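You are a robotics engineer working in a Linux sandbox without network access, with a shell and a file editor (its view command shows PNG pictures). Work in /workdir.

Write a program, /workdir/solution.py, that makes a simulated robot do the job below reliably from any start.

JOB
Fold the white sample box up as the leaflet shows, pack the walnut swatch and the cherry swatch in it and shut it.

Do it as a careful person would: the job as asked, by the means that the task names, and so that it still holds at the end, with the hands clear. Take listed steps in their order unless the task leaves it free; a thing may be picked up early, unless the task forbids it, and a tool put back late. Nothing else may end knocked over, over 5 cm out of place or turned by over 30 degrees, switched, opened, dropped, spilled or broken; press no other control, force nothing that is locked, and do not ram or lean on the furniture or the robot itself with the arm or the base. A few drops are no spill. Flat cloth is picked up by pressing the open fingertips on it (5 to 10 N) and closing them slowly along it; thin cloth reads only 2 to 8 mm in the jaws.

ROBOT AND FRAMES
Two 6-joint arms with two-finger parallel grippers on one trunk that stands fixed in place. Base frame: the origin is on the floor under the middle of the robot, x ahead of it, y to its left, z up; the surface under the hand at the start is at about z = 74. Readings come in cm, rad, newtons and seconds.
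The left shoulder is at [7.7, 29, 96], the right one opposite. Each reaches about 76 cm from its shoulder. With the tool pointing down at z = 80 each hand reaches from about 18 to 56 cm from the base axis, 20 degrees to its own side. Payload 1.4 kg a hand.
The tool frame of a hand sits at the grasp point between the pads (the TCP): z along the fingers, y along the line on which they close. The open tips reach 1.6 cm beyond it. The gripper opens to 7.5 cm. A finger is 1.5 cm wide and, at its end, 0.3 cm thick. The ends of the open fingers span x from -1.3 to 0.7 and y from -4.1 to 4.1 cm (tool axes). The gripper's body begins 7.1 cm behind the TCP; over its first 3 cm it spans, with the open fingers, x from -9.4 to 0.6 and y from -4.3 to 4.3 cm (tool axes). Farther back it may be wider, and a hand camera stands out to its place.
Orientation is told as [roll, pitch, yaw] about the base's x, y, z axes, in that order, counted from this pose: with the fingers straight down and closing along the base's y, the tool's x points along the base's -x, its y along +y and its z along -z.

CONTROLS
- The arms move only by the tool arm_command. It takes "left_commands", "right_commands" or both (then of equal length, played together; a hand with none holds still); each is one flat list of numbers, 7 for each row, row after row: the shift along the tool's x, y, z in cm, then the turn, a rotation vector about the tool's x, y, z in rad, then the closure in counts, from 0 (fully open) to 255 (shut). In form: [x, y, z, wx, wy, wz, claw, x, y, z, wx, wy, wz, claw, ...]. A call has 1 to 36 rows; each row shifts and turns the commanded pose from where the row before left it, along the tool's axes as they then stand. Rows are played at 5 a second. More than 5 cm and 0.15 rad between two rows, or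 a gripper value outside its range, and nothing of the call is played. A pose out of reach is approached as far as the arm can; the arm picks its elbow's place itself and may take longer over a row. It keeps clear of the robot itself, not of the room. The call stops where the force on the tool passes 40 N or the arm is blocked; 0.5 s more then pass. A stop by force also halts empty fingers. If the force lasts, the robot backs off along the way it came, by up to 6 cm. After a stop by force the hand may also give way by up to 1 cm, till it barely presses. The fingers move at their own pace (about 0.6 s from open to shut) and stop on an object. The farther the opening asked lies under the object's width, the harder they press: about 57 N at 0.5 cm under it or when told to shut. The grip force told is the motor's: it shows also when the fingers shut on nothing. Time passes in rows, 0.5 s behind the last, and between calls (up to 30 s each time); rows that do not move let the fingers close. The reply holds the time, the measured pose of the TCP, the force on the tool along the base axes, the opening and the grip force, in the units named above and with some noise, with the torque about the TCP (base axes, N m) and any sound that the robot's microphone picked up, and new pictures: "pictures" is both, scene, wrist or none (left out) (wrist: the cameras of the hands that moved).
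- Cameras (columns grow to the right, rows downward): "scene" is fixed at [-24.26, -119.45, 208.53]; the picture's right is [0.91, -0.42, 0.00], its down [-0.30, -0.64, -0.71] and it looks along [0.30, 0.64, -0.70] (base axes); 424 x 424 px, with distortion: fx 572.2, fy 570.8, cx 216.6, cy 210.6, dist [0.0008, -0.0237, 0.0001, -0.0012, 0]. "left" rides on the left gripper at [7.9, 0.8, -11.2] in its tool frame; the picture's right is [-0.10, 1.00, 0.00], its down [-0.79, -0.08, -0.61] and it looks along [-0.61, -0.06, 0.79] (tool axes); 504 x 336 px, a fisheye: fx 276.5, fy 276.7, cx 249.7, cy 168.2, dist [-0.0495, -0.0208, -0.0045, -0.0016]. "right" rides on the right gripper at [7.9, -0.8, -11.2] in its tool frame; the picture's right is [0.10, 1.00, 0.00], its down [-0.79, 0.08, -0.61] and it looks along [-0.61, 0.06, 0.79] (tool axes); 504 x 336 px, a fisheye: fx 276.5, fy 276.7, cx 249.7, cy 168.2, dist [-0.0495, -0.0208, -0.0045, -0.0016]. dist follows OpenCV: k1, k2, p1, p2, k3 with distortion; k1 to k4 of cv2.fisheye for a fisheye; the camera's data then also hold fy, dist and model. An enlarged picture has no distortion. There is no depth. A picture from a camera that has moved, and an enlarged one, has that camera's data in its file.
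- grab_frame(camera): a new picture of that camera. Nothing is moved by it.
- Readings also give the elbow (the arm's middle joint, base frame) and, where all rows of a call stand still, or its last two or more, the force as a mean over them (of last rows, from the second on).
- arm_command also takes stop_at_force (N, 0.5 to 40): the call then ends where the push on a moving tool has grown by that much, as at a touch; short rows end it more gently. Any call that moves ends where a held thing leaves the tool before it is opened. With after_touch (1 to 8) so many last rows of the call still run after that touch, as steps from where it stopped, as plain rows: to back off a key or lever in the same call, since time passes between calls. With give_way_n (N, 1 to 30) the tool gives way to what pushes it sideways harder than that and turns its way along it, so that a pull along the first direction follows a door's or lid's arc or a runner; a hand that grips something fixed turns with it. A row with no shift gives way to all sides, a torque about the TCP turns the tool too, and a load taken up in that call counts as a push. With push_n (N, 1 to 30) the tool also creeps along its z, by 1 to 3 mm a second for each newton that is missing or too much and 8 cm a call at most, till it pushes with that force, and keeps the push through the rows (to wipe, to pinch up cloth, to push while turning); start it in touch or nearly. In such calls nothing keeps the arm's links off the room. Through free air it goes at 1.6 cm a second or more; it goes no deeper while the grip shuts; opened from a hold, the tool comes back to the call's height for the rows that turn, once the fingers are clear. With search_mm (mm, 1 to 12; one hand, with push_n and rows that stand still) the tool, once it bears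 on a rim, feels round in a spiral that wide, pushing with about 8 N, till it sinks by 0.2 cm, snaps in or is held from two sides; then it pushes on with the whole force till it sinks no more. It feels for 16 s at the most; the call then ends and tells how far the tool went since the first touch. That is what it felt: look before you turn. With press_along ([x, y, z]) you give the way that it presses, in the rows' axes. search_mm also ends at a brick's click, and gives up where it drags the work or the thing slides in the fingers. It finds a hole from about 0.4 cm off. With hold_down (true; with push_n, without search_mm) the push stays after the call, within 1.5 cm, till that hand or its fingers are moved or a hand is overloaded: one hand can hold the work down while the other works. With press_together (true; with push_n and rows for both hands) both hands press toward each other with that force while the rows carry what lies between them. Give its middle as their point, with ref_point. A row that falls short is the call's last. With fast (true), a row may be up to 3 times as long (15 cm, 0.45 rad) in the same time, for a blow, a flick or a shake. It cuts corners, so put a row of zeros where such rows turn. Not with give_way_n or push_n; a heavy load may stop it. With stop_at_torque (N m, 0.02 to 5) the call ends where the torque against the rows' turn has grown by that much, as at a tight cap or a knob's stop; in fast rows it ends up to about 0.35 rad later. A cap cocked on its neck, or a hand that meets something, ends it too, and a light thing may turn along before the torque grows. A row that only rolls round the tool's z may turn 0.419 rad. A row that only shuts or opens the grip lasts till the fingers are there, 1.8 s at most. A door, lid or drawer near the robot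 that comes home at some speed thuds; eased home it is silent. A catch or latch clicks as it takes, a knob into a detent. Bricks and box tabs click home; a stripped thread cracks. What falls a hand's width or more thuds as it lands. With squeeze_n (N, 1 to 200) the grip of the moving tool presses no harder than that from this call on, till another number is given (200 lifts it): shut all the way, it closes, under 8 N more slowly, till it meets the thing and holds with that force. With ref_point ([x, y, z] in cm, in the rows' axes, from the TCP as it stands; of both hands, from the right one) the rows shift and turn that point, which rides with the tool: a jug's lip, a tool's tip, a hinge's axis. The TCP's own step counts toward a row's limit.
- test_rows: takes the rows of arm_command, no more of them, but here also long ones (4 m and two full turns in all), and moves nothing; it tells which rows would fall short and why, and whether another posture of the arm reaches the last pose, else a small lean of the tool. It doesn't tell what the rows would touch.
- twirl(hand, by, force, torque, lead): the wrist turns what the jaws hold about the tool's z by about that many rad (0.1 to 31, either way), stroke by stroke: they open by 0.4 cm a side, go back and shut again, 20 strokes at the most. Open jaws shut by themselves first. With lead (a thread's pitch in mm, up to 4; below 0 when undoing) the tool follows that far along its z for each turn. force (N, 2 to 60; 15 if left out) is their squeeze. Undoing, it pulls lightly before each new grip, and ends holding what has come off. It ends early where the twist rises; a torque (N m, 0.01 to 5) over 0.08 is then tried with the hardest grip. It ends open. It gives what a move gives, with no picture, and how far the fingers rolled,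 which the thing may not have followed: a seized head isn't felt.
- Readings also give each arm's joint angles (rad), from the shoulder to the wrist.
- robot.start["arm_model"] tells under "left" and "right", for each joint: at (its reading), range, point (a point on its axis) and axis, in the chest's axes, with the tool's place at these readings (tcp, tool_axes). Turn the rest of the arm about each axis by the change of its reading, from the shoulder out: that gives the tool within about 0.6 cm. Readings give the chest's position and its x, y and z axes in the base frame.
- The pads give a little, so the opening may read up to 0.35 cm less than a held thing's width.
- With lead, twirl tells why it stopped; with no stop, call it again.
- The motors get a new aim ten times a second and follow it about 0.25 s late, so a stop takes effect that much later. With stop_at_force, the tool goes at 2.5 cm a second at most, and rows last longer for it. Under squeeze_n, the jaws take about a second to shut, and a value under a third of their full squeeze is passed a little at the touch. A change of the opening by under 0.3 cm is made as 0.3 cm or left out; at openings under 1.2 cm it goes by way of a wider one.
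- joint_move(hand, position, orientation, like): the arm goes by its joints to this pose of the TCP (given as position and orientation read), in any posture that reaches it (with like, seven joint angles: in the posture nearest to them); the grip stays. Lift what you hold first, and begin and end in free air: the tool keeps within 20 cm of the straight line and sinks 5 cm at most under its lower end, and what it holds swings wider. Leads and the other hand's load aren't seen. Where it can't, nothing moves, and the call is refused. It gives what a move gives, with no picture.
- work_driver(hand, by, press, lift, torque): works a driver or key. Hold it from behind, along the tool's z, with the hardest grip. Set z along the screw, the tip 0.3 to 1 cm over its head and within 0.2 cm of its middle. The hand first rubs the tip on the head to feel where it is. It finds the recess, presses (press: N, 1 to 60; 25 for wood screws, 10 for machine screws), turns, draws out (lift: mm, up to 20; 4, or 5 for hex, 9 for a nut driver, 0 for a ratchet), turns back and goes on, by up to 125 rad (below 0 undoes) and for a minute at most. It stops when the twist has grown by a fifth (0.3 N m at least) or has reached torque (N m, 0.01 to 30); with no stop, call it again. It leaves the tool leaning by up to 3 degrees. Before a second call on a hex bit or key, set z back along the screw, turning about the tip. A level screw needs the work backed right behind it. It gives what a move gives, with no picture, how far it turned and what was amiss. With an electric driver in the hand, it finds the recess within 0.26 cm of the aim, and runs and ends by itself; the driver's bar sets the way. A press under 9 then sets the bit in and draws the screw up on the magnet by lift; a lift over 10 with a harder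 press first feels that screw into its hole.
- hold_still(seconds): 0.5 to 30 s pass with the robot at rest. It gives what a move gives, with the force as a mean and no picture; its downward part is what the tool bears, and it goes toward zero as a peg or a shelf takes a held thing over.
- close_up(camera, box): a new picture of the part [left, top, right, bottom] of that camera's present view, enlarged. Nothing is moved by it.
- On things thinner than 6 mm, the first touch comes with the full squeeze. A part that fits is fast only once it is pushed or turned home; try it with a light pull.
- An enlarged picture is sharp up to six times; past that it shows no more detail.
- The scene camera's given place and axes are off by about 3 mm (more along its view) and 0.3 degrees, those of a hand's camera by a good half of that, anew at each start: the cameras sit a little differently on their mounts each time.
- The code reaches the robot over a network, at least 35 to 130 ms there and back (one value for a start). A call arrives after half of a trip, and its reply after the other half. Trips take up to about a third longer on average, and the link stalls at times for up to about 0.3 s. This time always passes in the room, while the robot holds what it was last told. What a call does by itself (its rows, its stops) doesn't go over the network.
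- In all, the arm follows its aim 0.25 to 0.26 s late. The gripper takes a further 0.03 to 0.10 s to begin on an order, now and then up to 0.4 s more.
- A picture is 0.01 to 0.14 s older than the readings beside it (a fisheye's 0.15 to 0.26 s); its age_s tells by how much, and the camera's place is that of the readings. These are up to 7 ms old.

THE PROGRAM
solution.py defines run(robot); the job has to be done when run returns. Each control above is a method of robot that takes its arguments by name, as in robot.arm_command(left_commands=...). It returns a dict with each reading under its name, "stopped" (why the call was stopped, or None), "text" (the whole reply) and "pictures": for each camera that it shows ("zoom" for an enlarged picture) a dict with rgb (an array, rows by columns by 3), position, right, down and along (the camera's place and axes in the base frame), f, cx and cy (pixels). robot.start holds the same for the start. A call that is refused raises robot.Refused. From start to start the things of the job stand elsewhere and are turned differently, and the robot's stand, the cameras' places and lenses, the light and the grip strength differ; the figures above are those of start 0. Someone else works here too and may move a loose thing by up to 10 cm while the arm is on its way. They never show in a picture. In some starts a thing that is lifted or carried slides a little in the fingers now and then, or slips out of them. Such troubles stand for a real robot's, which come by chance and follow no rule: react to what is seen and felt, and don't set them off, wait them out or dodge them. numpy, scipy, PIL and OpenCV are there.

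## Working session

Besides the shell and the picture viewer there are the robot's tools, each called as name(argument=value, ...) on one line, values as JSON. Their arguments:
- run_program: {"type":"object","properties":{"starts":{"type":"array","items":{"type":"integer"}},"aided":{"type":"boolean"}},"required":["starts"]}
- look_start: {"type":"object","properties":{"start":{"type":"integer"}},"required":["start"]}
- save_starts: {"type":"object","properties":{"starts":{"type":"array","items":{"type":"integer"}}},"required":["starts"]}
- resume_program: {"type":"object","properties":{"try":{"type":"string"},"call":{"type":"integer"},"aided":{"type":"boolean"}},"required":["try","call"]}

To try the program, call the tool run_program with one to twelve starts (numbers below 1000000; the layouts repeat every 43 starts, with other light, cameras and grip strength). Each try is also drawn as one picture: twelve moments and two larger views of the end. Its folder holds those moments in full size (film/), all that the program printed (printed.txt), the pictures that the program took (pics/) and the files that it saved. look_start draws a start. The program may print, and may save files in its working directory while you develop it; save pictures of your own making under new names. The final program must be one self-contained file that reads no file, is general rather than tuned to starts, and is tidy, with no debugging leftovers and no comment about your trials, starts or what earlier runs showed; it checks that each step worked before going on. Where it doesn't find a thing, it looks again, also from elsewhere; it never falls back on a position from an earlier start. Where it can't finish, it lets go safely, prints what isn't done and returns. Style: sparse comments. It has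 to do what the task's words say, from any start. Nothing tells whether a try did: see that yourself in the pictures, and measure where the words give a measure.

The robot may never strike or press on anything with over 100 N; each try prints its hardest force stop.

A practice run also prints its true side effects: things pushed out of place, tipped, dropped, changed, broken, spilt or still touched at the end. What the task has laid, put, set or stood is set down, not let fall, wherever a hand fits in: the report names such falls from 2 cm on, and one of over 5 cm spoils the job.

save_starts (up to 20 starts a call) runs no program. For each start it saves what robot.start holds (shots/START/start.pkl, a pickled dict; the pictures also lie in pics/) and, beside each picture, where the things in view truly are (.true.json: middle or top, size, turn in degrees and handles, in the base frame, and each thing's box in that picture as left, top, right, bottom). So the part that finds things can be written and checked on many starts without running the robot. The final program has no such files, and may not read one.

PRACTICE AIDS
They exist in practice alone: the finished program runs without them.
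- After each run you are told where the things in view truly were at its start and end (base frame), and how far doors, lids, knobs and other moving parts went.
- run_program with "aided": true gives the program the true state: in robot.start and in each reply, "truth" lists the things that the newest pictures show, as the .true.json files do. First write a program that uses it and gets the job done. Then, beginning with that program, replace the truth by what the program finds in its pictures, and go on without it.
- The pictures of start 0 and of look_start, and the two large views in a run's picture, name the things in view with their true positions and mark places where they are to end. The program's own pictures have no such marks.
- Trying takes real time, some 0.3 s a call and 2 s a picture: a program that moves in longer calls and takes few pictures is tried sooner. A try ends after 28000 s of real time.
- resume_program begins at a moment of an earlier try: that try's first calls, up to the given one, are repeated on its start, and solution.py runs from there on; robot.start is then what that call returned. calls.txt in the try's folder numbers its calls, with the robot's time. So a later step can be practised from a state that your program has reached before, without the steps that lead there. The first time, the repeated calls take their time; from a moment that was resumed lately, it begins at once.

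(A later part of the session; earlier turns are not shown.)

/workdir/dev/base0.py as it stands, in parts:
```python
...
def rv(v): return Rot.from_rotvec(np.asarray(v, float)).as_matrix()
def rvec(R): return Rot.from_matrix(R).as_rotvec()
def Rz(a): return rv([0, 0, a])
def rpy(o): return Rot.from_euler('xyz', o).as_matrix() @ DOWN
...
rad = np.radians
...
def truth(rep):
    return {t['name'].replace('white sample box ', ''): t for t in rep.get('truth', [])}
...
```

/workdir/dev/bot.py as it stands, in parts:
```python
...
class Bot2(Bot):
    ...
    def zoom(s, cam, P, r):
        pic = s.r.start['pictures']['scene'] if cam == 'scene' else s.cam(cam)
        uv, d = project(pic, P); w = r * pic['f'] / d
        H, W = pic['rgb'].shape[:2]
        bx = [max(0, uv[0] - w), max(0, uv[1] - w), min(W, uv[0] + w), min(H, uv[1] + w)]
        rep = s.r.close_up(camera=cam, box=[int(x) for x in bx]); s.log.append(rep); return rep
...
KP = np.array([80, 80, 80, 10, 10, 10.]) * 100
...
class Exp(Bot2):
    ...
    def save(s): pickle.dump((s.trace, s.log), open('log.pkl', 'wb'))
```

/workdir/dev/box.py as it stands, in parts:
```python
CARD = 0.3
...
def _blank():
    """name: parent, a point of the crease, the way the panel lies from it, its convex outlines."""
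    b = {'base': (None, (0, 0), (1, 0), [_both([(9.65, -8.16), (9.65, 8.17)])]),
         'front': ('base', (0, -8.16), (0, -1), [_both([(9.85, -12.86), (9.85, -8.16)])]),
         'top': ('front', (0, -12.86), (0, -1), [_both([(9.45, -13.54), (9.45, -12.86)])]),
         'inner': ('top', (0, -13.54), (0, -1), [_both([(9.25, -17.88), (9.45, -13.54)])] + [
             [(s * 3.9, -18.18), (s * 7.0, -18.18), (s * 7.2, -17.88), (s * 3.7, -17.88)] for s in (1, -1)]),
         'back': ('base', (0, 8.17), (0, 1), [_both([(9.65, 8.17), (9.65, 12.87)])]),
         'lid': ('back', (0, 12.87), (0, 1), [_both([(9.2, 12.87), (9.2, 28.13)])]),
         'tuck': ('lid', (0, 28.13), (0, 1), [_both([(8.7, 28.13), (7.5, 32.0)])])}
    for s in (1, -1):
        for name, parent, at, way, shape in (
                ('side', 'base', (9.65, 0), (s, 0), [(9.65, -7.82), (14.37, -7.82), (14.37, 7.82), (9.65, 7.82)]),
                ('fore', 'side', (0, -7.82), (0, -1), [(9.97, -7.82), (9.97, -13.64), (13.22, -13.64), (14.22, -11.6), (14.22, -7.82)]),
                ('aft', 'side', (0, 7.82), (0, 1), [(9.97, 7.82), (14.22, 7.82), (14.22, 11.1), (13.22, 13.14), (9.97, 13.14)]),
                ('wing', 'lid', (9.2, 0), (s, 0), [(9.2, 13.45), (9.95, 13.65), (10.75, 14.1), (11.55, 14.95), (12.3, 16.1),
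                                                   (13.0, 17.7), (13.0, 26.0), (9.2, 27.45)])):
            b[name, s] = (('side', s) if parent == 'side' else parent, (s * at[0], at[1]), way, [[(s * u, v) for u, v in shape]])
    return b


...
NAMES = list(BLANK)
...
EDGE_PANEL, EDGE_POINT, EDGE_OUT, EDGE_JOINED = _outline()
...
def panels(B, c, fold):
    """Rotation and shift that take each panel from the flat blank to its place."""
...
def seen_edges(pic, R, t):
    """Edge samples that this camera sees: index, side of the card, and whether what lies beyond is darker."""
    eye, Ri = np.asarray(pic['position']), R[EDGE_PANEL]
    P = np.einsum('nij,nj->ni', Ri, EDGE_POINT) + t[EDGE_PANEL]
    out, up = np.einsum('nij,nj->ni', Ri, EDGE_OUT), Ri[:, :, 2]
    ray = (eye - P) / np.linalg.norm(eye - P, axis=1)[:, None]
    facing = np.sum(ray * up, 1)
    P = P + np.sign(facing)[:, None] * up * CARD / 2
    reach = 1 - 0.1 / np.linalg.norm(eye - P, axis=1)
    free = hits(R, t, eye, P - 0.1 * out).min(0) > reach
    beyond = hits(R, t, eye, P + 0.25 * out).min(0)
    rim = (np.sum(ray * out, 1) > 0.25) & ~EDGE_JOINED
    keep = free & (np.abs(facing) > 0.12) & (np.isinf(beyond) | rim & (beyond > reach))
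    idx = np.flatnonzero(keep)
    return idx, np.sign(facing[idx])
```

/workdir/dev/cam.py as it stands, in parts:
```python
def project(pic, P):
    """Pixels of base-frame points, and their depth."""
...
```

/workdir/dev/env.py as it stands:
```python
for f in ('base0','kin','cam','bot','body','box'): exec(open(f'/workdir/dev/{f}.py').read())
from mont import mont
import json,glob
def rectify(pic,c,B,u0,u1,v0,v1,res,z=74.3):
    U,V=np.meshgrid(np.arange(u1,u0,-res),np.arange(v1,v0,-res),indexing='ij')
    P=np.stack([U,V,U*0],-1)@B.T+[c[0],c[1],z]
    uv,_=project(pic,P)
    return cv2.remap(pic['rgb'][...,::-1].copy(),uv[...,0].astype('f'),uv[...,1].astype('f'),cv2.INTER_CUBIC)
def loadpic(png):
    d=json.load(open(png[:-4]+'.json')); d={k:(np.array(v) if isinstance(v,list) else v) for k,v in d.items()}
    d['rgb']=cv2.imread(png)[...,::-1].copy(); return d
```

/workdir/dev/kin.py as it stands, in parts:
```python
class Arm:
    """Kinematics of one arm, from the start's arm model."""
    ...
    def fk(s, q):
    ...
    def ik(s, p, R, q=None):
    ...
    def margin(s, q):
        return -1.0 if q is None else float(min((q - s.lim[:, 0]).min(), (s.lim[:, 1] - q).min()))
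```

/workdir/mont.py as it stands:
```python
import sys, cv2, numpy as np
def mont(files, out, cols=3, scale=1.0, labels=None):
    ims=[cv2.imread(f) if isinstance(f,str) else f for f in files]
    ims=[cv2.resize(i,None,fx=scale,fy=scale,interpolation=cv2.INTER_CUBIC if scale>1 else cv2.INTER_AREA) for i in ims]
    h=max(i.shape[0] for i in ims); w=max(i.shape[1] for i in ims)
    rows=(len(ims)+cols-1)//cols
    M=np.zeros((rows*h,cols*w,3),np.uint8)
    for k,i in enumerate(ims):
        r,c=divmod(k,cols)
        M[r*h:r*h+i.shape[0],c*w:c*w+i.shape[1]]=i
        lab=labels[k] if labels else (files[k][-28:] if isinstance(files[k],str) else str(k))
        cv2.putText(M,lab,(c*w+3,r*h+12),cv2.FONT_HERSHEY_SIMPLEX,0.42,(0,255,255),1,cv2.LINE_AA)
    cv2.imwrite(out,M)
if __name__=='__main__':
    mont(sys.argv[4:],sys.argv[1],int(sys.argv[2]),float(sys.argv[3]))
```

```bash
cd /workdir && cat > dev/fit.py <<'E'
def moved(pic, turn, shift, about):
    """The picture's camera, turned about a point and shifted."""
    D = rv(turn)
    out = dict(pic, position=about + D @ (pic['position'] - about) + shift)
    for k in ('right', 'down', 'along'):
        out[k] = D @ pic[k]
    return out


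def tone(pic):
    if 'tone' not in pic:
        rgb = pic['rgb'].astype(np.float32)
        pic['tone'] = cv2.GaussianBlur(np.log(rgb[..., 2] + 25), (0, 0), 0.8)
    return pic['tone']


def sample(img, uv):
    uv = np.asarray(uv, np.float32)
    flat = uv.reshape(-1, uv.shape[-2], 2)
    return cv2.remap(img, flat, None, cv2.INTER_LINEAR, borderMode=cv2.BORDER_CONSTANT, borderValue=np.nan).reshape(uv.shape[:-1])


def edge_points(R, t, idx, side):
    Ri = R[EDGE_PANEL[idx]]
    local = EDGE_POINT[idx] + side[:, None] * [0, 0, CARD / 2]
    return np.einsum('nij,nj->ni', Ri, local) + t[EDGE_PANEL[idx]], Ri


def hand_mask(pic):
    rgb = cv2.GaussianBlur(pic['rgb'], (0, 0), 1.5).astype(np.float32)
    top, low = rgb.max(2), rgb.min(2)
    dark = ((top < 0.45 * np.percentile(top, 90)) & (top - low < 0.25 * top + 6)).astype(np.uint8)
    dark = cv2.morphologyEx(dark, cv2.MORPH_OPEN, np.ones((7, 7), np.uint8))
    return cv2.dilate(dark, np.ones((7, 7), np.uint8)) > 0


def find_edges(pic, R, t, reach):
    idx, side = seen_edges(pic, R, t)
    P, Ri = edge_points(R, t, idx, side)
    out = np.einsum('nij,nj->ni', Ri, EDGE_OUT[idx])
    uv, depth = project(pic, P)
    along = project(pic, P + 0.05 * np.cross(Ri[:, :, 2], out))[0] - uv
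    n = along[:, ::-1] * [1, -1] / (np.linalg.norm(along, axis=1)[:, None] + 1e-9)
    n *= np.sign(np.sum(n * (project(pic, P + 0.05 * out)[0] - uv), 1))[:, None]
    H, W = pic['rgb'].shape[:2]
    ok = (depth > 4) & (uv > 3).all(1) & (uv < [W - 3, H - 3]).all(1)
    if not ok.any():
        return idx[ok], side[ok], uv[ok], n[ok]
    idx, side, uv, n = idx[ok], side[ok], uv[ok], n[ok]
    s = np.arange(-reach - 1, reach + 1.1, 0.5)
    if 'free' not in pic:
        pic['free'] = np.where(hand_mask(pic), np.nan, tone(pic)).astype(np.float32)
    line = sample(pic['free'], uv[:, None] + s[None, :, None] * n[:, None])
    fall = np.nan_to_num(line[:, :-4] - line[:, 4:])
    peak = (fall[:, 1:-1] >= fall[:, :-2]) & (fall[:, 1:-1] > fall[:, 2:]) & (fall[:, :-2] > 0) & (fall[:, 2:] > 0)
    score = np.where(peak, np.minimum(fall[:, 1:-1], 0.25) * np.exp(-0.5 * (s[3:-3] / reach) ** 2), 0)
    k = score.argmax(1)
    a, b, c = (fall[np.arange(len(k)), k + j] for j in range(3))
    d = s[3:-3][k] + 0.25 * (a - c) / np.minimum(a - 2 * b + c, -1e-6)
    ok = score.max(1) > 0.06
    return idx[ok], side[ok], (uv + d[:, None] * n)[ok], n[ok]


def pnp(pic, B, c, fold, reaches=(40, 30, 20, 12, 6, 3, 2)):
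    R, t = panels(B, c, fold)
    about = pic['position'] + 13 * np.asarray(pic['along']); x = np.zeros(6)
    tone(pic); pic['free'] = np.where(hand_mask(pic), np.nan, tone(pic)).astype(np.float32)
    sig = np.array([.08, .08, .08, 1.2, 1.2, 1.2])
    for reach in reaches:
        idx, side, uv, n = find_edges(moved(pic, x[:3], x[3:], about), R, t, reach)
        P = edge_points(R, t, idx, side)[0]
        f = lambda x: np.sum((project(moved(pic, x[:3], x[3:], about), P)[0] - uv) * n, 1)
        for _ in range(4):
            r = f(x)
            J = np.stack([(f(x + d) - r) / 1e-4 for d in 1e-4 * np.eye(6)], 1)
            s = max(0.25 * reach, 0.5)
            w = 1 / (1 + (r / s) ** 2) / s ** 2 / 8
            A = J.T @ (w[:, None] * J) + np.diag(sig ** -2)
            x = x - np.linalg.solve(A, J.T @ (w * r) + x / sig ** 2)
    return moved(pic, x[:3], x[3:], about), np.linalg.inv(A), (idx, side, uv, n, f(x))


def draw(pic, R, t, found=None):
    im = pic['rgb'][..., ::-1].copy()
    idx, side = seen_edges(pic, R, t)
    uv, d = project(pic, edge_points(R, t, idx, side)[0])
    for p in uv[d > 3]:
        if np.abs(p).max() < 2000: cv2.circle(im, tuple(int(v * 16) for v in p), 16, (0, 0, 255), -1, cv2.LINE_AA, 4)
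    if found is not None:
        for p in found: cv2.circle(im, tuple(int(v * 16) for v in p), 12, (0, 255, 0), -1, cv2.LINE_AA, 4)
    return im
E
sed -i "s/'body','box')/'body','box','fit')/" dev/env.py
python3 - <<'E'
exec(open('dev/env.py').read())
import time
data=pickle.load(open('runs/015_start11/log.pkl','rb'))
print(len(data), data[0][4].keys(), data[0][4]['rgb'].shape, data[0][4]['f'])
ims=[]
for h,tag,rep,cmd,pic in data[:12]:
    T=truth(rep); c=np.array([41.93,12.7,74.0]); B=Rz(rad(-2.5))
    t0=time.time()
    p2,C,(idx,side,uv,n,r)=pnp(pic,B,c,{})
    print(len(idx), np.median(np.abs(r)).round(2), (np.abs(r)<1).mean().round(2), p2['position']-pic['position'], np.sqrt(np.diag(C))[3:], round(time.time()-t0,2))
    ims.append(draw(p2,*panels(B,c,{}),uv))
mont(ims,'view/a.png',4,0.8)
E
```

```text
36 dict_keys(['position', 'right', 'down', 'along', 'f', 'cx', 'cy', 'age_s', 'rgb']) (504, 504, 3) 117.5
322 0.23 0.94 [ 0.39  0.13 -0.57] [0.13 0.09 0.14] 0.14
379 0.23 0.91 [-0.22  1.08  0.08] [0.04 0.08 0.03] 0.13
405 0.22 0.95 [ 0.    0.6  -0.27] [0.07 0.06 0.04] 0.12
413 0.22 0.95 [-0.16  0.81 -0.13] [0.09 0.1  0.06] 0.12
178 0.1 0.97 [ 0.31  1.4  -0.29] [0.1  0.05 0.04] 0.11
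289 0.2 0.94 [ 0.38  0.32 -0.16] [0.11 0.05 0.05] 0.11
347 0.29 0.96 [ 0.72  0.17 -0.23] [0.12 0.07 0.05] 0.12
271 0.26 0.94 [ 0.53  0.82 -0.26] [0.1  0.08 0.09] 0.09
364 0.24 0.94 [ 0.67  0.46 -0.43] [0.18 0.09 0.07] 0.11
242 0.28 0.92 [ 0.49  0.95 -0.25] [0.12 0.12 0.03] 0.1
223 0.1 1.0 [ 0.42  0.9  -0.57] [0.21 0.2  0.32] 0.09
337 0.27 0.96 [ 0.13  0.71 -0.39] [0.18 0.1  0.05] 0.11
```

View /workdir/view/a.png

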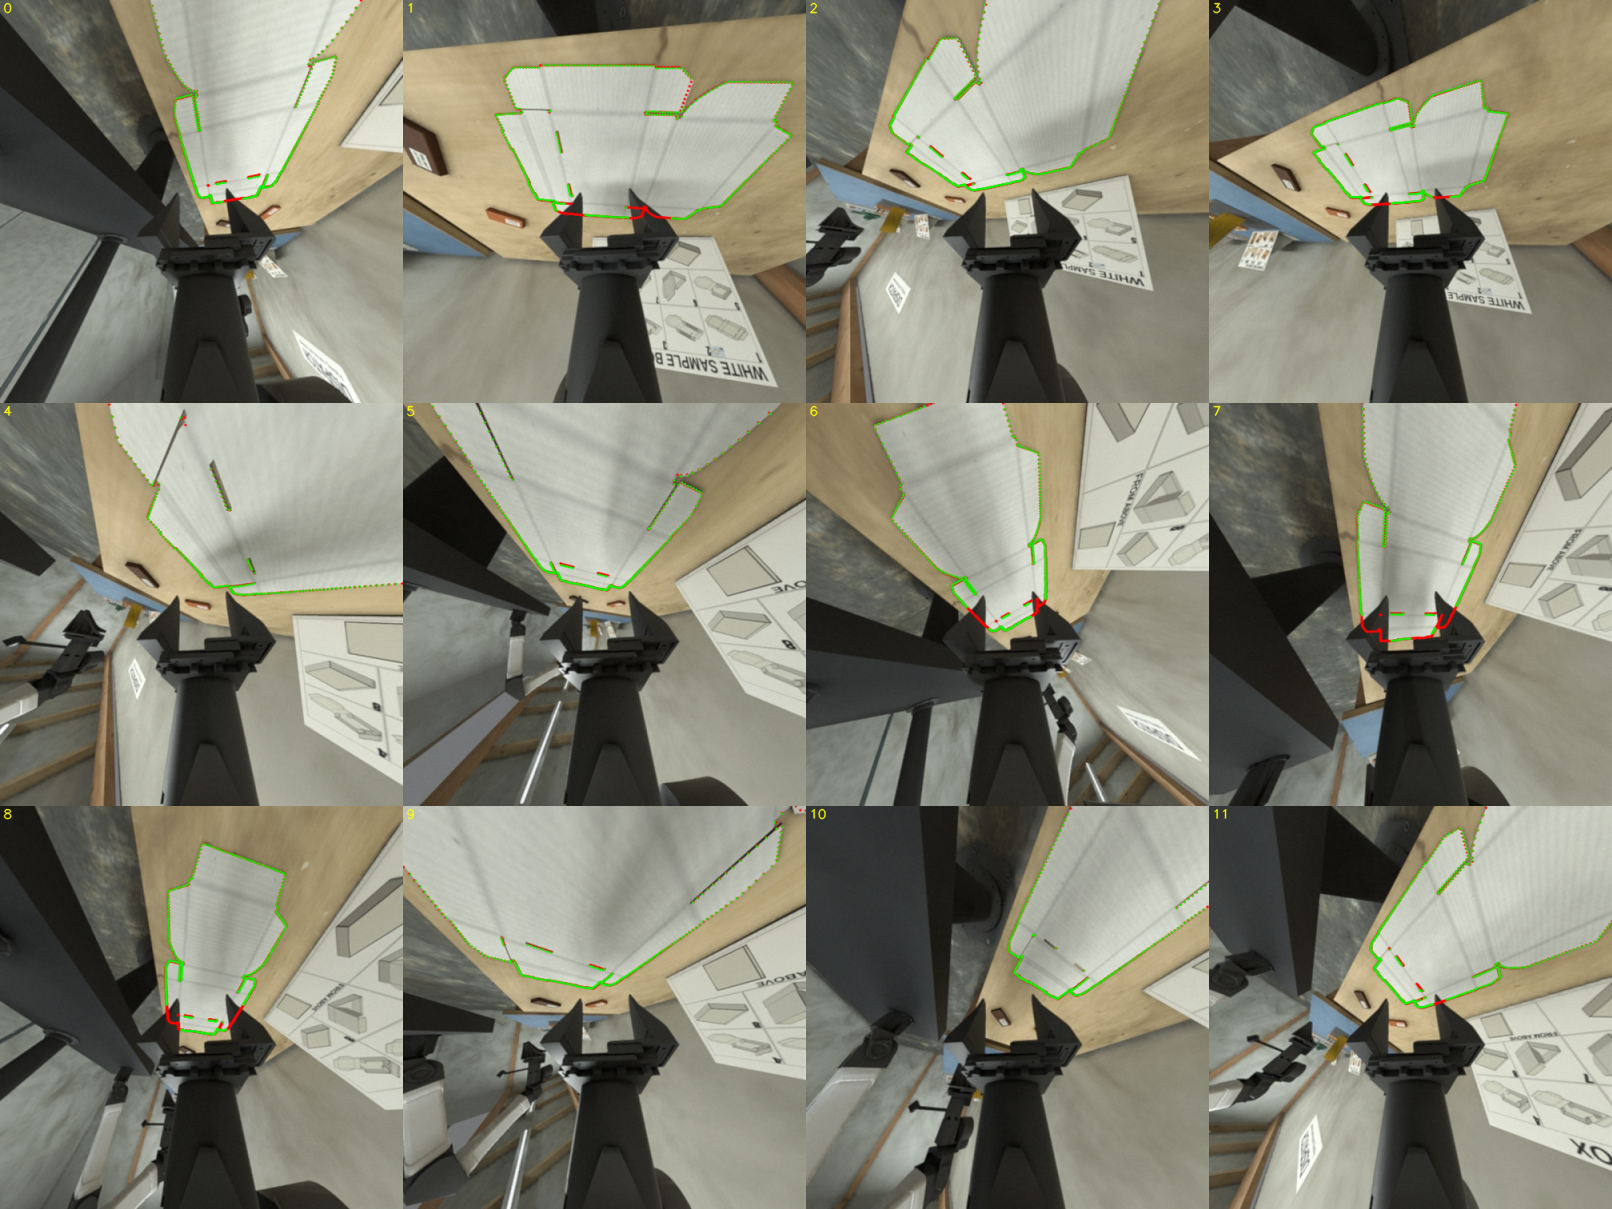

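```bash
cd /workdir && python3 - <<'E'
exec(open('dev/env.py').read())
ims=[]
acc=None
for run,c,yaw in (('015_start11',[41.93,12.7,74.0],-2.5),('015_start8',[37.5,-1.7,74.0],-6.7)):
  data=pickle.load(open(f'runs/{run}/log.pkl','rb'))[:36]
  for h,tag,rep,cmd,pic in data:
    c=np.array(c); B=Rz(rad(yaw))
    p2,C,(idx,side,uv,n,r)=pnp(pic,B,c,{})
    if (np.abs(r)<1).mean()<0.8: continue
    res=0.04
    U,V=np.meshgrid(np.arange(16,-16,-res),np.arange(34,-20,-res),indexing='ij')
    P=np.stack([U,V,U*0+.3],-1)@B.T+c
    uv,d=project(p2,P)
    im=sample(p2['free'],uv)
    ray=p2['position']-P; L=np.linalg.norm(ray,axis=2)
    w=np.where(np.isfinite(im)&(d>3),(L**2/d**3*ray[...,2]/L)**4,0)
    im=np.nan_to_num(im-np.nanpercentile(p2['free'],95))
    acc=np.array([w*im,w]) if acc is None else acc+[w*im,w]
im=acc[0]/np.maximum(acc[1],1e-30)
np.save('/tmp/avg.npy',im)
g=np.clip((im+0.9)*280,0,255).astype(np.uint8); g=cv2.cvtColor(g,cv2.COLOR_GRAY2BGR)
for p in EDGE_POINT[~EDGE_JOINED]:
    cv2.circle(g,(int((34-p[1])/res*16),int((16-p[0])/res*16)),16,(0,0,255),-1,cv2.LINE_AA,4)
cv2.imwrite('view/a.png',g)
E
```

```text
(no output)
```

View /workdir/view/a.png

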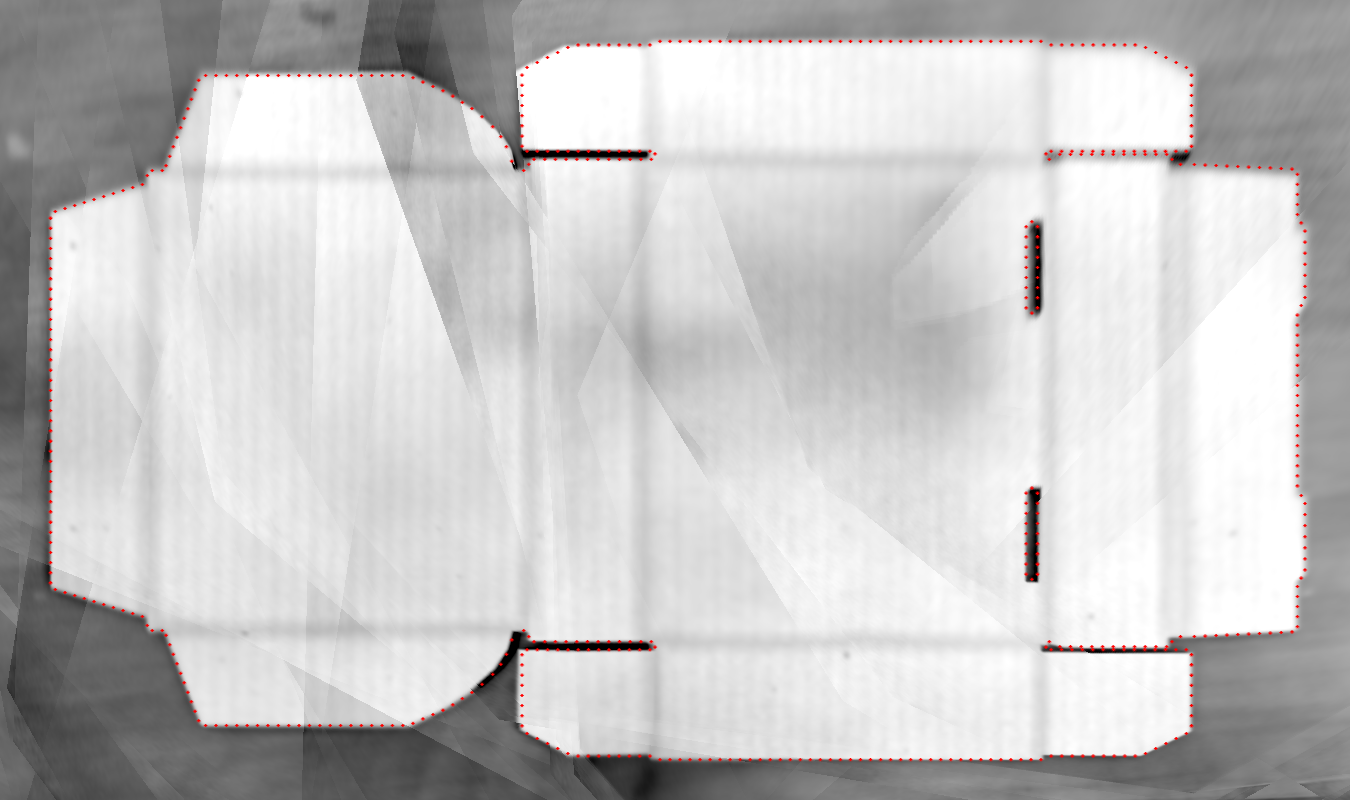

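```bash
cd /workdir && sed -i 's/(13.22, 13.14), (9.97, 13.14)/(13.22, 13.3), (9.97, 13.3)/; s/(14.22, 11.1)/(14.22, 11.3)/; s/-7.48/-7.58/g; s/-7.03/-7.13/g; s/(13.0, 17.7), (13.0, 26.0)/(13.1, 17.8), (13.1, 26.0)/' dev/box.py && cat > /tmp/res.py <<'E'
exec(open('dev/env.py').read())
from collections import defaultdict
acc=defaultdict(list)
for run,c,yaw in (('015_start11',[41.93,12.7,74.0],-2.5),('015_start8',[37.5,-1.7,74.0],-6.7)):
  data=pickle.load(open(f'runs/{run}/log.pkl','rb'))[:22]
  for h,tag,rep,cmd,pic in data:
    c=np.array(c); B=Rz(rad(yaw))
    p2,C,(idx,side,uv,n,r)=pnp(pic,B,c,{},(40,30,20,12,6,4,3))
    if (np.abs(r)<1).mean()<0.8: continue
    P,Ri=edge_points(*panels(B,c,{}),idx,side)
    out=EDGE_OUT[idx]@B.T
    g=np.sum((project(p2,P+0.1*out)[0]-project(p2,P)[0])*n,1)/0.1
    for i,e,gg in zip(idx,-r/g,g):
        if gg>4:
            k=NAMES[EDGE_PANEL[i]]; k=k[0] if isinstance(k,tuple) else k
            o=EDGE_OUT[i]; p=EDGE_POINT[i]
            acc[(k,round(o[0]*np.sign(p[0]),2)+0,round(o[1],2)+0,round(o[:2]@p[:2],2))].append(e)
for k in sorted(acc):
    if len(acc[k])>15: print(k[0],*k[1:],len(acc[k]),'%.2f'%np.median(acc[k]))
E
python3 - < /tmp/res.py
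```

```text
aft -1.0 0.0 -9.97 512 -0.06
aft 0.0 1.0 13.3 368 -0.02
aft 0.89 0.45 17.77 215 -0.05
aft 1.0 0.0 14.22 324 -0.04
back 0.0 1.0 12.87 45 0.05
back 1.0 0.0 9.65 341 -0.00
base 0.0 -1.0 7.13 18 -0.05
base 1.0 0.0 9.65 46 0.02
fore -1.0 0.0 -9.97 113 -0.12
fore 0.0 -1.0 13.64 214 0.01
fore 0.9 -0.44 17.87 123 0.00
fore 1.0 0.0 14.22 255 -0.02
front 0.0 -1.0 12.86 24 -0.11
front 1.0 0.0 9.85 66 -0.07
inner -0.83 -0.55 6.84 28 0.08
inner 0.0 -1.0 17.88 438 0.01
inner 0.0 -1.0 18.18 187 0.01
inner 0.83 -0.55 15.91 23 -0.02
inner 1.0 -0.05 10.06 289 -0.03
lid 0.0 1.0 28.13 30 0.03
lid 1.0 0.0 9.2 125 0.07
side 0.0 -1.0 7.82 19 -0.10
side 0.0 1.0 7.82 32 0.06
side 1.0 0.0 14.37 1309 0.00
top 1.0 0.0 9.45 29 0.01
tuck 0.0 1.0 32.0 496 0.00
tuck 0.96 0.3 16.64 306 0.04
wing 0.26 -0.97 -10.63 47 -0.03
wing 0.35 0.94 28.94 271 0.01
wing 0.49 -0.87 -7.02 92 -0.04
wing 0.73 -0.69 -1.84 85 -0.07
wing 0.84 -0.55 1.51 123 -0.06
wing 0.9 -0.43 4.27 153 -0.02
wing 1.0 0.0 13.1 671 -0.00
```

```bash
cd /workdir && sed -i 's/(9.97, -7.82), (9.97, -13.64)/(10.03, -7.82), (10.03, -13.64)/; s/(9.97, 7.82)/(10.03, 7.82)/; s/(9.97, 13.3)/(10.03, 13.3)/; s/(9.85, -12.86), (9.85, -8.16)/(9.8, -12.86), (9.8, -8.16)/' dev/box.py && cat > /tmp/cal.py <<'E'
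exec(open('dev/env.py').read())
import os
out={}
for run,S,c,yaw in (('015_start11',11,[41.93,12.7,74.0],-2.5),('015_start8',8,[37.5,-1.7,74.0],-6.7)):
  st=pickle.load(open(f'shots/{S}/start.pkl','rb'))
  data=pickle.load(open(f'runs/{run}/log.pkl','rb'))[:36]
  rows=[]
  c=np.array(c); B=Rz(rad(yaw))
  for h,tag,rep,cmd,pic in data:
    p2,C,(idx,side,uv,n,r)=pnp(pic,B,c,{})
    if (np.abs(r)<1).mean()<0.8: continue
    arm=Arm(st,h); q=np.array(rep[h+'_joint angles'])[arm.keep]
    p,R=np.array(rep[h+'_position']),rpy(rep[h+'_orientation'])
    M=lambda pic:np.array([pic['right'],pic['down'],pic['along']]).T
    rows.append(dict(tag=tag,q=q,qc=arm.ik(*cmd,q),p=p,R=R,cp=pic['position'],cM=M(pic),tp=p2['position'],tM=M(p2),C=C,F=rep[h+'_wrist_force'],box=truth(rep)['white sample box']['centre'][:2]))
  out[S,'left']=(arm,rows)
# right arm of start 11 from the saved pictures
st=pickle.load(open('shots/11/start.pkl','rb')); arm=Arm(st,'right'); rows=[]
p0,R0=np.array(st['right_position']),rpy(st['right_orientation']); pc=st['pictures']['right']
mp,mM=R0.T@(pc['position']-p0),R0.T@M(pc)
q=arm.at; c=np.array([42.0,12.7,74.0]);B=Rz(rad(-2.5))
for f in sorted(glob.glob('runs/015_start11/pics/*zoom.png'))[36:]:
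    pic=loadpic(f); p2,C,(idx,side,uv,n,r)=pnp(pic,B,c,{})
    if (np.abs(r)<1).mean()<0.8: continue
    R=M(pic)@mM.T; p=pic['position']-R@mp; q1=arm.ik(p,R)
    if q1 is None or arm.margin(q1)<-.05: continue
    rows.append(dict(tag='free',q=q1,qc=q1,p=p,R=R,cp=pic['position'],cM=M(pic),tp=p2['position'],tM=M(p2),C=C))
out[11,'right']=(arm,rows)
pickle.dump({k:v[1] for k,v in out.items()},open('/tmp/cal.pkl','wb'))
print({k:len(v[1]) for k,v in out.items()}, mp, mM)
print(st['arm_model']['left'])
E
python3 - < /tmp/cal.py
cat > /tmp/cal2.py <<'E'
exec(open('dev/env.py').read())
from scipy.optimize import least_squares
D=pickle.load(open('/tmp/cal.pkl','rb'))
for (S,h),rows in D.items():
    arm=Arm(pickle.load(open(f'shots/{S}/start.pkl','rb')),h)
    rows=[r for r in rows if r['tag'] in('free','near')]
    def feats(r):
        p,R,pts,ax=arm.fk(r['q']); com=p+R@[-3,0,-11]
        return np.cross(ax,com-pts)[:,2]*-0.1   # Nm for 1 kg
    def resid(x,full=False,use=1):
        out=[];raw=[]
        for r in rows:
            g=feats(r)
            p0,R0=arm.fk(r['q'])[:2]; p1,R1=arm.fk(r['q']+x[:6]+use*x[15:21]*g+(use>1)*x[21:27]*np.tanh(g/0.05))[:2]
            Dm=R1@R0.T
            cp=p1+Dm@(r['cp']-p0)+R1@x[6:9]; cM=R1@rv(x[9:12])@R1.T@Dm@r['cM']
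            Z=Rz(x[14]); o=np.array([40,5,74])
            tp=Z@(r['tp']-o)+o+[x[12],x[13],0]; tM=Z@r['tM']
            e=np.r_[rvec(tM@cM.T),(tp+13*tM[:,2])-(cp+13*cM[:,2])]
            raw.append(e)
            out.append(np.linalg.solve(np.linalg.cholesky(r['C']+np.diag([.001]*3+[.03]*3)**2),e))
        if full: return np.array(raw)
        return np.r_[np.concatenate(out),x/np.array([.05]*6+[.2]*3+[.004]*3+[.1,.1,.01]+[.03]*6+[.01]*6)]
    print(S,h,len(rows),'raw',np.sqrt((resid(np.zeros(27),True)**2).mean(0))*[57,57,57,1,1,1])
    for use in (0,1,1.0001):
        s=least_squares(resid,np.zeros(27),kwargs=dict(use=use),loss='soft_l1'); x=s.x
        print(' use',use,'cost %.0f'%s.cost,'rms',np.sqrt((resid(x,True,use)**2).mean(0))*[57,57,57,1,1,1],'off',np.degrees(x[:6]),'mount',x[6:9],np.degrees(x[9:12]),'box',x[12:14],np.degrees(x[14]).round(2))
        if use: print('     flex deg/Nm',np.degrees(x[15:21]),'lash',np.degrees(x[21:27]))
E
python3 - < /tmp/cal2.py
```

```text
{(11, 'left'): 36, (8, 'left'): 36, (11, 'right'): 21} [  7.82  -0.75 -11.33] [[ 0.1  -0.79 -0.61]
 [ 1.    0.08  0.06]
 [ 0.   -0.61  0.79]]
{'at': [0.54751, 0.28746, 0.0, 1.44566, 1.40447, 1.57656, 0.54734], 'range': [[-2.58309, 3.01942], [-1.53589, 2.05949], [0.0, 0.0], [0.03491, 3.05433], [-1.53589, 1.53589], [0.03491, 3.10669], [-2.05949, 2.05949]], 'point': [[6.0, 30.0, -4.09], [7.71, 28.96, 0.0], [7.71, 28.96, 0.0], [14.1, 25.06, 25.32], [35.57, 11.97, 27.28], [38.97, 9.9, 19.89], [35.62, 11.96, 16.35]], 'axis': [[0.0, 0.0, -1.0], [0.5206, 0.8538, 0.0], [0.0, 0.0, 0.0], [0.5206, 0.8538, 0.0], [0.5206, 0.8538, 0.0], [0.8538, -0.5206, 0.0039], [-0.0063, -0.0028, 1.0]], 'slides': [False, False, False, False, False, False, False], 'tcp': [31.3, 12.0, 3.22], 'tool_axes': [[-1.0, 0.0002, -0.0063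], [0.0001, 1.0, 0.0028], [0.0063, 0.0028, -1.0]]}
11 left 22 raw [0.95 1.09 2.67 0.3  0.45 0.26]
 use 0 cost 165 rms [0.35 0.32 0.2  0.12 0.17 0.14] off [-0.8  -0.26  0.99 -0.29 -1.68 -3.17] mount [ 0.17  0.05 -0.14] [0.09 0.09 0.  ] box [-0.19  0.07] 0.25
 use 1 cost 133 rms [0.33 0.39 0.2  0.12 0.14 0.14] off [-0.73 -3.01  2.33 -0.37 -1.82 -3.36] mount [0.16 0.   0.04] [0.05 0.19 0.02] box [-0.65  0.1 ] 0.01
     flex deg/Nm [-0.    0.45 -0.09  0.44  0.84  1.31] lash [0. 0. 0. 0. 0. 0.]
 use 1.0001 cost 132 rms [0.33 0.39 0.2  0.12 0.14 0.14] off [-0.73 -2.97  2.23 -0.32 -1.82 -3.37] mount [0.17 0.   0.05] [0.03 0.18 0.02] box [-0.65  0.1 ] 0.01
     flex deg/Nm [ 0.    0.46 -0.08  0.27  1.12  0.77] lash [-0.   -0.08  0.07  0.05 -0.07  0.05]
8 left 22 raw [1.17 1.76 1.15 0.15 0.18 0.17]
 use 0 cost 156 rms [0.32 0.37 0.24 0.16 0.14 0.13] off [ 0.64 -0.13  0.79 -0.93  1.76 -0.96] mount [-0.09  0.11 -0.28] [ 0.07 -0.11 -0.02] box [-0.01  0.03] -0.08
 use 1 cost 121 rms [0.23 0.36 0.22 0.13 0.14 0.14] off [ 0.69 -2.95  2.38 -0.92  1.67 -1.16] mount [-0.09  0.07  0.03] [ 0.03  0.01 -0.02] box [-0.26  0.16] -0.31
     flex deg/Nm [ 0.    0.43 -0.25  0.7   0.85  2.03] lash [0. 0. 0. 0. 0. 0.]
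 use 1.0001 cost 118 rms [0.22 0.37 0.21 0.12 0.14 0.14] off [ 0.68 -2.81  2.21 -0.91  1.67 -1.12] mount [-0.1   0.05  0.02] [-0.01 -0.   -0.01] box [-0.25  0.14] -0.27
     flex deg/Nm [ 0.    0.42 -0.23  0.77  1.61  0.43] lash [ 0.   -0.08  0.07 -0.03 -0.16  0.14]
11 right 21 raw [2.25 0.58 0.92 0.23 0.42 0.77]
 use 0 cost 179 rms [0.22 0.68 0.23 0.2  0.15 0.26] off [-0.01  1.18 -0.69  1.84  0.71 -0.85] mount [-0.07 -0.01 -0.07] [-0.17  0.01 -0.  ] box [-0.51 -0.15] -0.35
 use 1 cost 166 rms [0.27 0.59 0.23 0.17 0.15 0.25] off [-0.04  0.06 -0.48  1.83  0.69 -0.92] mount [-0.05  0.02  0.15] [-0.12  0.03 -0.01] box [-0.5  -0.16] -0.29
     flex deg/Nm [ 0.    0.18 -0.03  0.62  0.32  0.18] lash [0. 0. 0. 0. 0. 0.]
 use 1.0001 cost 165 rms [0.26 0.59 0.23 0.17 0.15 0.25] off [-0.05  0.07 -0.48  1.82  0.7  -0.93] mount [-0.05  0.03  0.14] [-0.12  0.03 -0.01] box [-0.49 -0.16] -0.29
     flex deg/Nm [-0.    0.18 -0.02  0.61  0.48  0.51] lash [ 0.    0.   -0.02  0.   -0.04 -0.03]
```

```bash
cd /workdir && cat > /tmp/cal3.py <<'E'
exec(open('dev/env.py').read())
D=pickle.load(open('/tmp/cal.pkl','rb'))
for (S,h),rows in D.items():
    if h=='right': continue
    arm=Arm(pickle.load(open(f'shots/{S}/start.pkl','rb')),h)
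    print(S); prev=arm.at
    for r in rows[8 if S==8 else 20:]:
        p0,R0,pts,ax=arm.fk(r['q'])
        Dm=r['tM']@r['cM'].T
        R1=Dm@R0; p1=r['tp']+Dm@(p0-r['cp'])
        if r['tag'] not in('free','near') or 1:
            b0=rows[0]['box']; p1[:2]+=np.array(r['box'])-b0
        q1=arm.ik(p1,R1,r['q'])
        tip=p0+R0@[0.15,0,1.6]; tip1=p1+R1@[0.15,0,1.6]
        print(str(r['tag']).ljust(13),'dq',np.degrees(q1-r['q']).round(1),'tau',((r['qc']-r['q'])*KP/100).round(1),'dtip',(tip1-tip).round(1),'z %.2f'%tip1[2], np.sqrt(np.diag(r['C']))[3:].max().round(2))
E
python3 - < /tmp/cal3.py
```

```text
11
near          dq [-0.6 -0.5  1.1 -0.3 -1.5 -3.4] tau [ 0.   0.9  0.5 -0.1 -0.   0.1] dtip [-0.4  0.4 -0. ] z 76.06 0.05
(0, 0, -8)    dq [-0.6 -0.6  1.1 -0.2 -1.7 -3.4] tau [-0.1  3.3  0.9 -0.3  0.1  0.1] dtip [-0.4  0.4  0.1] z 74.32 0.04
(0, 0, -25)   dq [-0.7 -0.9  1.2 -0.1 -1.8 -3.4] tau [-0.5  9.2  4.6 -1.1  0.2  0. ] dtip [-0.4  0.4  0.3] z 74.31 0.04
(8, 0, -25)   dq [-0.5 -0.9  1.2  0.3 -2.  -3.5] tau [-1.8  7.9  1.3 -2.8  0.8 -0. ] dtip [-0.6  0.3  0.3] z 74.29 0.04
(-8, 0, -25)  dq [-1.1 -0.9  0.7 -0.7 -1.3 -3.4] tau [ 0.5 10.8  6.4  0.7 -0.3  0. ] dtip [0.4 0.5 0.4] z 74.23 0.04
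(0, 8, -25)   dq [-0.5 -0.9  0.9 -0.2 -2.1 -3.2] tau [-3.1  9.9  5.1 -0.2  1.5 -0.3] dtip [-0.2  0.   0.4] z 74.22 0.04
(0, -8, -25)  dq [-1.1 -0.8  1.   0.2 -1.2 -3.7] tau [ 1.8  8.6  3.2 -1.9 -1.   0.4] dtip [-0.2  0.9  0.3] z 74.29 0.04
(0, 0, -25)   dq [-0.7 -0.9  1.2 -0.  -1.8 -3.4] tau [-0.4  9.2  4.6 -1.1  0.3  0. ] dtip [-0.4  0.4  0.3] z 74.33 0.04
near          dq [-1.   0.5 -0.6  0.9 -1.2 -3.4] tau [ 0.1  1.4  0.4 -0.1 -0.   0. ] dtip [ 0.2  0.5 -0.2] z 76.09 0.11
(0, 0, -8)    dq [-1.1  0.2 -0.3  0.9 -1.  -3.5] tau [-0.   3.4  1.5 -0.4 -0.2  0. ] dtip [ 0.2  0.6 -0.1] z 74.40 0.19
(0, 0, -25)   dq [-1.  -0.1 -0.3  1.  -0.8 -3.5] tau [-0.4 10.2  3.3 -0.7 -0.9 -0.1] dtip [0.3 0.6 0.2] z 74.34 0.2
(8, 0, -25)   dq [-1.1 -0.  -0.3  1.4 -1.2 -3.7] tau [-1.8  8.4  1.1 -2.3 -0.3 -0.4] dtip [0.1 0.6 0.1] z 74.27 0.2
(-8, 0, -25)  dq [-1.4 -0.2 -0.5  0.2 -0.5 -3.7] tau [ 0.5 11.   6.3  0.9 -1.7  0.3] dtip [1.  0.6 0.3] z 74.30 0.19
(0, 8, -25)   dq [-1.  -0.2 -0.7  0.5 -1.4 -3.6] tau [-3.3 10.3  5.5  0.3  0.1 -0. ] dtip [0.6 0.1 0.3] z 74.29 0.2
(0, -8, -25)  dq [-1.5 -0.3  0.2  0.9 -0.4 -3.7] tau [ 1.8  9.1  2.1 -1.6 -2.2  0. ] dtip [0.4 1.1 0.1] z 74.33 0.19
(0, 0, -25)   dq [-1.2 -0.  -0.5  1.2 -0.9 -3.8] tau [-0.6  9.9  3.7 -0.6 -1.  -0.1] dtip [0.4 0.7 0.2] z 74.32 0.2
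8
free          dq [ 1.1 -0.6  0.8 -1.   1.8 -0.4] tau [-0.2 -0.2 -1.6  0.1 -0.1 -0.1] dtip [ 0.1 -0.1  0.1] z 90.00 0.18
free          dq [ 0.4 -0.6  0.7 -0.3  1.6 -1.6] tau [ 0.9  1.2  1.  -0.2  0.1  0.1] dtip [0.1 0.3 0.1] z 84.05 0.14
free          dq [ 1.  -0.7  1.  -1.   2.2 -0.7] tau [-0.4  0.7 -0.5  0.1 -0.1  0.1] dtip [-0.  -0.1 -0.1] z 91.73 0.16
free          dq [ 0.9 -0.6  0.6 -0.5  1.7 -0.6] tau [-0.1 -2.4  1.9 -0.1  0.  -0.1] dtip [ 0.  -0.   0.3] z 83.06 0.05
free          dq [ 1.  -1.   1.  -0.6  1.9 -0.5] tau [-0.1 -1.4  1.1  0.  -0.   0. ] dtip [-0.1  0.2  0.1] z 89.89 0.11
free          dq [ 0.7 -0.3  1.  -1.3  2.3 -0.3] tau [ 0.2  1.2 -0.6 -0.  -0.  -0.1] dtip [ 0.3  0.1 -0.3] z 85.02 0.11
free          dq [ 0.8 -0.5  1.  -0.9  2.3 -0.8] tau [-0.3 -1.3  0.4 -0.  -0.   0. ] dtip [ 0.   0.3 -0.2] z 83.32 0.1
free          dq [ 0.9 -0.4  0.8 -0.6  2.4 -0.9] tau [ 0.7 -0.9  1.1 -0.1  0.1  0.1] dtip [-0.   0.3 -0.1] z 88.38 0.11
free          dq [ 0.7  0.   0.2 -0.6  1.6 -0.1] tau [ 0.6 -1.2  0.7 -0.   0.  -0.1] dtip [ 0.3 -0.2  0.2] z 88.06 0.24
free          dq [ 1.1 -0.5  1.  -1.   2.4 -0.5] tau [-0.4  1.5 -0.8 -0.  -0.1  0. ] dtip [ 0.  -0.  -0.1] z 90.44 0.15
free          dq [ 0.7 -0.7  0.5 -0.5  1.2 -0.8] tau [-0.7 -1.3  0.7  0.   0.  -0.1] dtip [ 0.1 -0.1  0.4] z 87.88 0.21
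free          dq [ 0.6 -0.  -0.3 -0.   1.6 -0.7] tau [-0.1  1.3 -1.3  0.1 -0.1 -0.1] dtip [ 0.3 -0.1  0.3] z 83.22 0.13
near          dq [ 0.6 -0.6  1.1 -1.   2.  -1.1] tau [-0.1  1.1  0.6 -0.1  0.   0.1] dtip [ 0.1  0.2 -0.1] z 76.26 0.05
(0, 0, -8)    dq [ 0.6 -0.7  1.1 -0.9  1.8 -1.1] tau [-0.   4.1  1.1 -0.3  0.2  0. ] dtip [0.1 0.2 0. ] z 74.50 0.04
(0, 0, -25)   dq [ 0.3 -1.   1.  -0.8  1.6 -1.1] tau [ 0.1 10.8  5.3 -1.   0.9  0.1] dtip [0.3 0.2 0.3] z 74.45 0.05
(8, 0, -25)   dq [ 0.7 -1.1  1.4 -0.6  1.4 -1.3] tau [-1.8 10.   1.8 -2.3  1.7  0.2] dtip [-0.2  0.1  0.3] z 74.37 0.05
(-8, 0, -25)  dq [ 0.1 -1.1  0.8 -1.5  1.9 -1.1] tau [ 2.4 12.5  6.1  0.6  0.1  0.2] dtip [0.8 0.  0.4] z 74.50 0.05
(0, 8, -25)   dq [ 0.7 -1.1  0.7 -1.2  1.2 -0.9] tau [-1.9 11.8  6.2  0.2  2.  -0.1] dtip [ 0.3 -0.4  0.4] z 74.47 0.05
(0, -8, -25)  dq [ 0.  -1.   1.1 -0.6  2.1 -1.4] tau [ 2.8  9.7  3.8 -2.2 -0.1  0.5] dtip [0.5 0.6 0.2] z 74.45 0.05
(0, 0, -25)   dq [ 0.3 -1.   1.1 -0.8  1.6 -1.2] tau [ 0.3 11.   4.7 -0.9  0.9  0.2] dtip [0.3 0.2 0.3] z 74.44 0.05
near          dq [ 0.4  0.6 -1.   0.5  1.9 -0.6] tau [-0.2  1.1  0.5 -0.1 -0.  -0. ] dtip [0.4 0.1 0.1] z 76.32 0.13
(0, 0, -8)    dq [ 0.4  0.4 -0.9  0.4  2.1 -0.7] tau [-0.   3.1  2.7 -0.5 -0.1 -0. ] dtip [0.4 0.1 0.2] z 74.53 0.2
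(0, 0, -25)   dq [ 0.2 -0.1 -0.7  0.4  2.2 -0.7] tau [ 0.2 10.3  6.  -1.1 -0.4  0.1] dtip [0.6 0.2 0.4] z 74.48 0.47
(8, 0, -25)   dq [ 0.6 -0.3 -0.2  0.5  1.6 -0.8] tau [-1.7  9.3  3.8 -2.5  0.5 -0.3] dtip [0.1 0.  0.4] z 74.46 0.47
(-8, 0, -25)  dq [-0.  -0.2 -0.8 -0.3  2.5 -0.8] tau [ 2.3 11.7  6.9  0.3 -1.4  0.4] dtip [ 1.1 -0.   0.5] z 74.49 0.47
(0, 8, -25)   dq [ 0.5 -0.5 -0.3 -0.5  1.6 -0.8] tau [-2.  12.1  5.9  0.4  0.5  0. ] dtip [ 0.5 -0.4  0.6] z 74.49 0.49
(0, -8, -25)  dq [ 0.1 -0.  -0.6  0.7  2.5 -0.9] tau [ 2.9  9.5  3.8 -2.5 -1.3  0.1] dtip [0.7 0.4 0.4] z 74.50 0.43
(0, 0, -25)   dq [ 0.2 -0.1 -0.5  0.4  2.2 -0.7] tau [ 0.2 10.5  5.5 -1.1 -0.4  0.1] dtip [0.6 0.2 0.4] z 74.44 0.47
```

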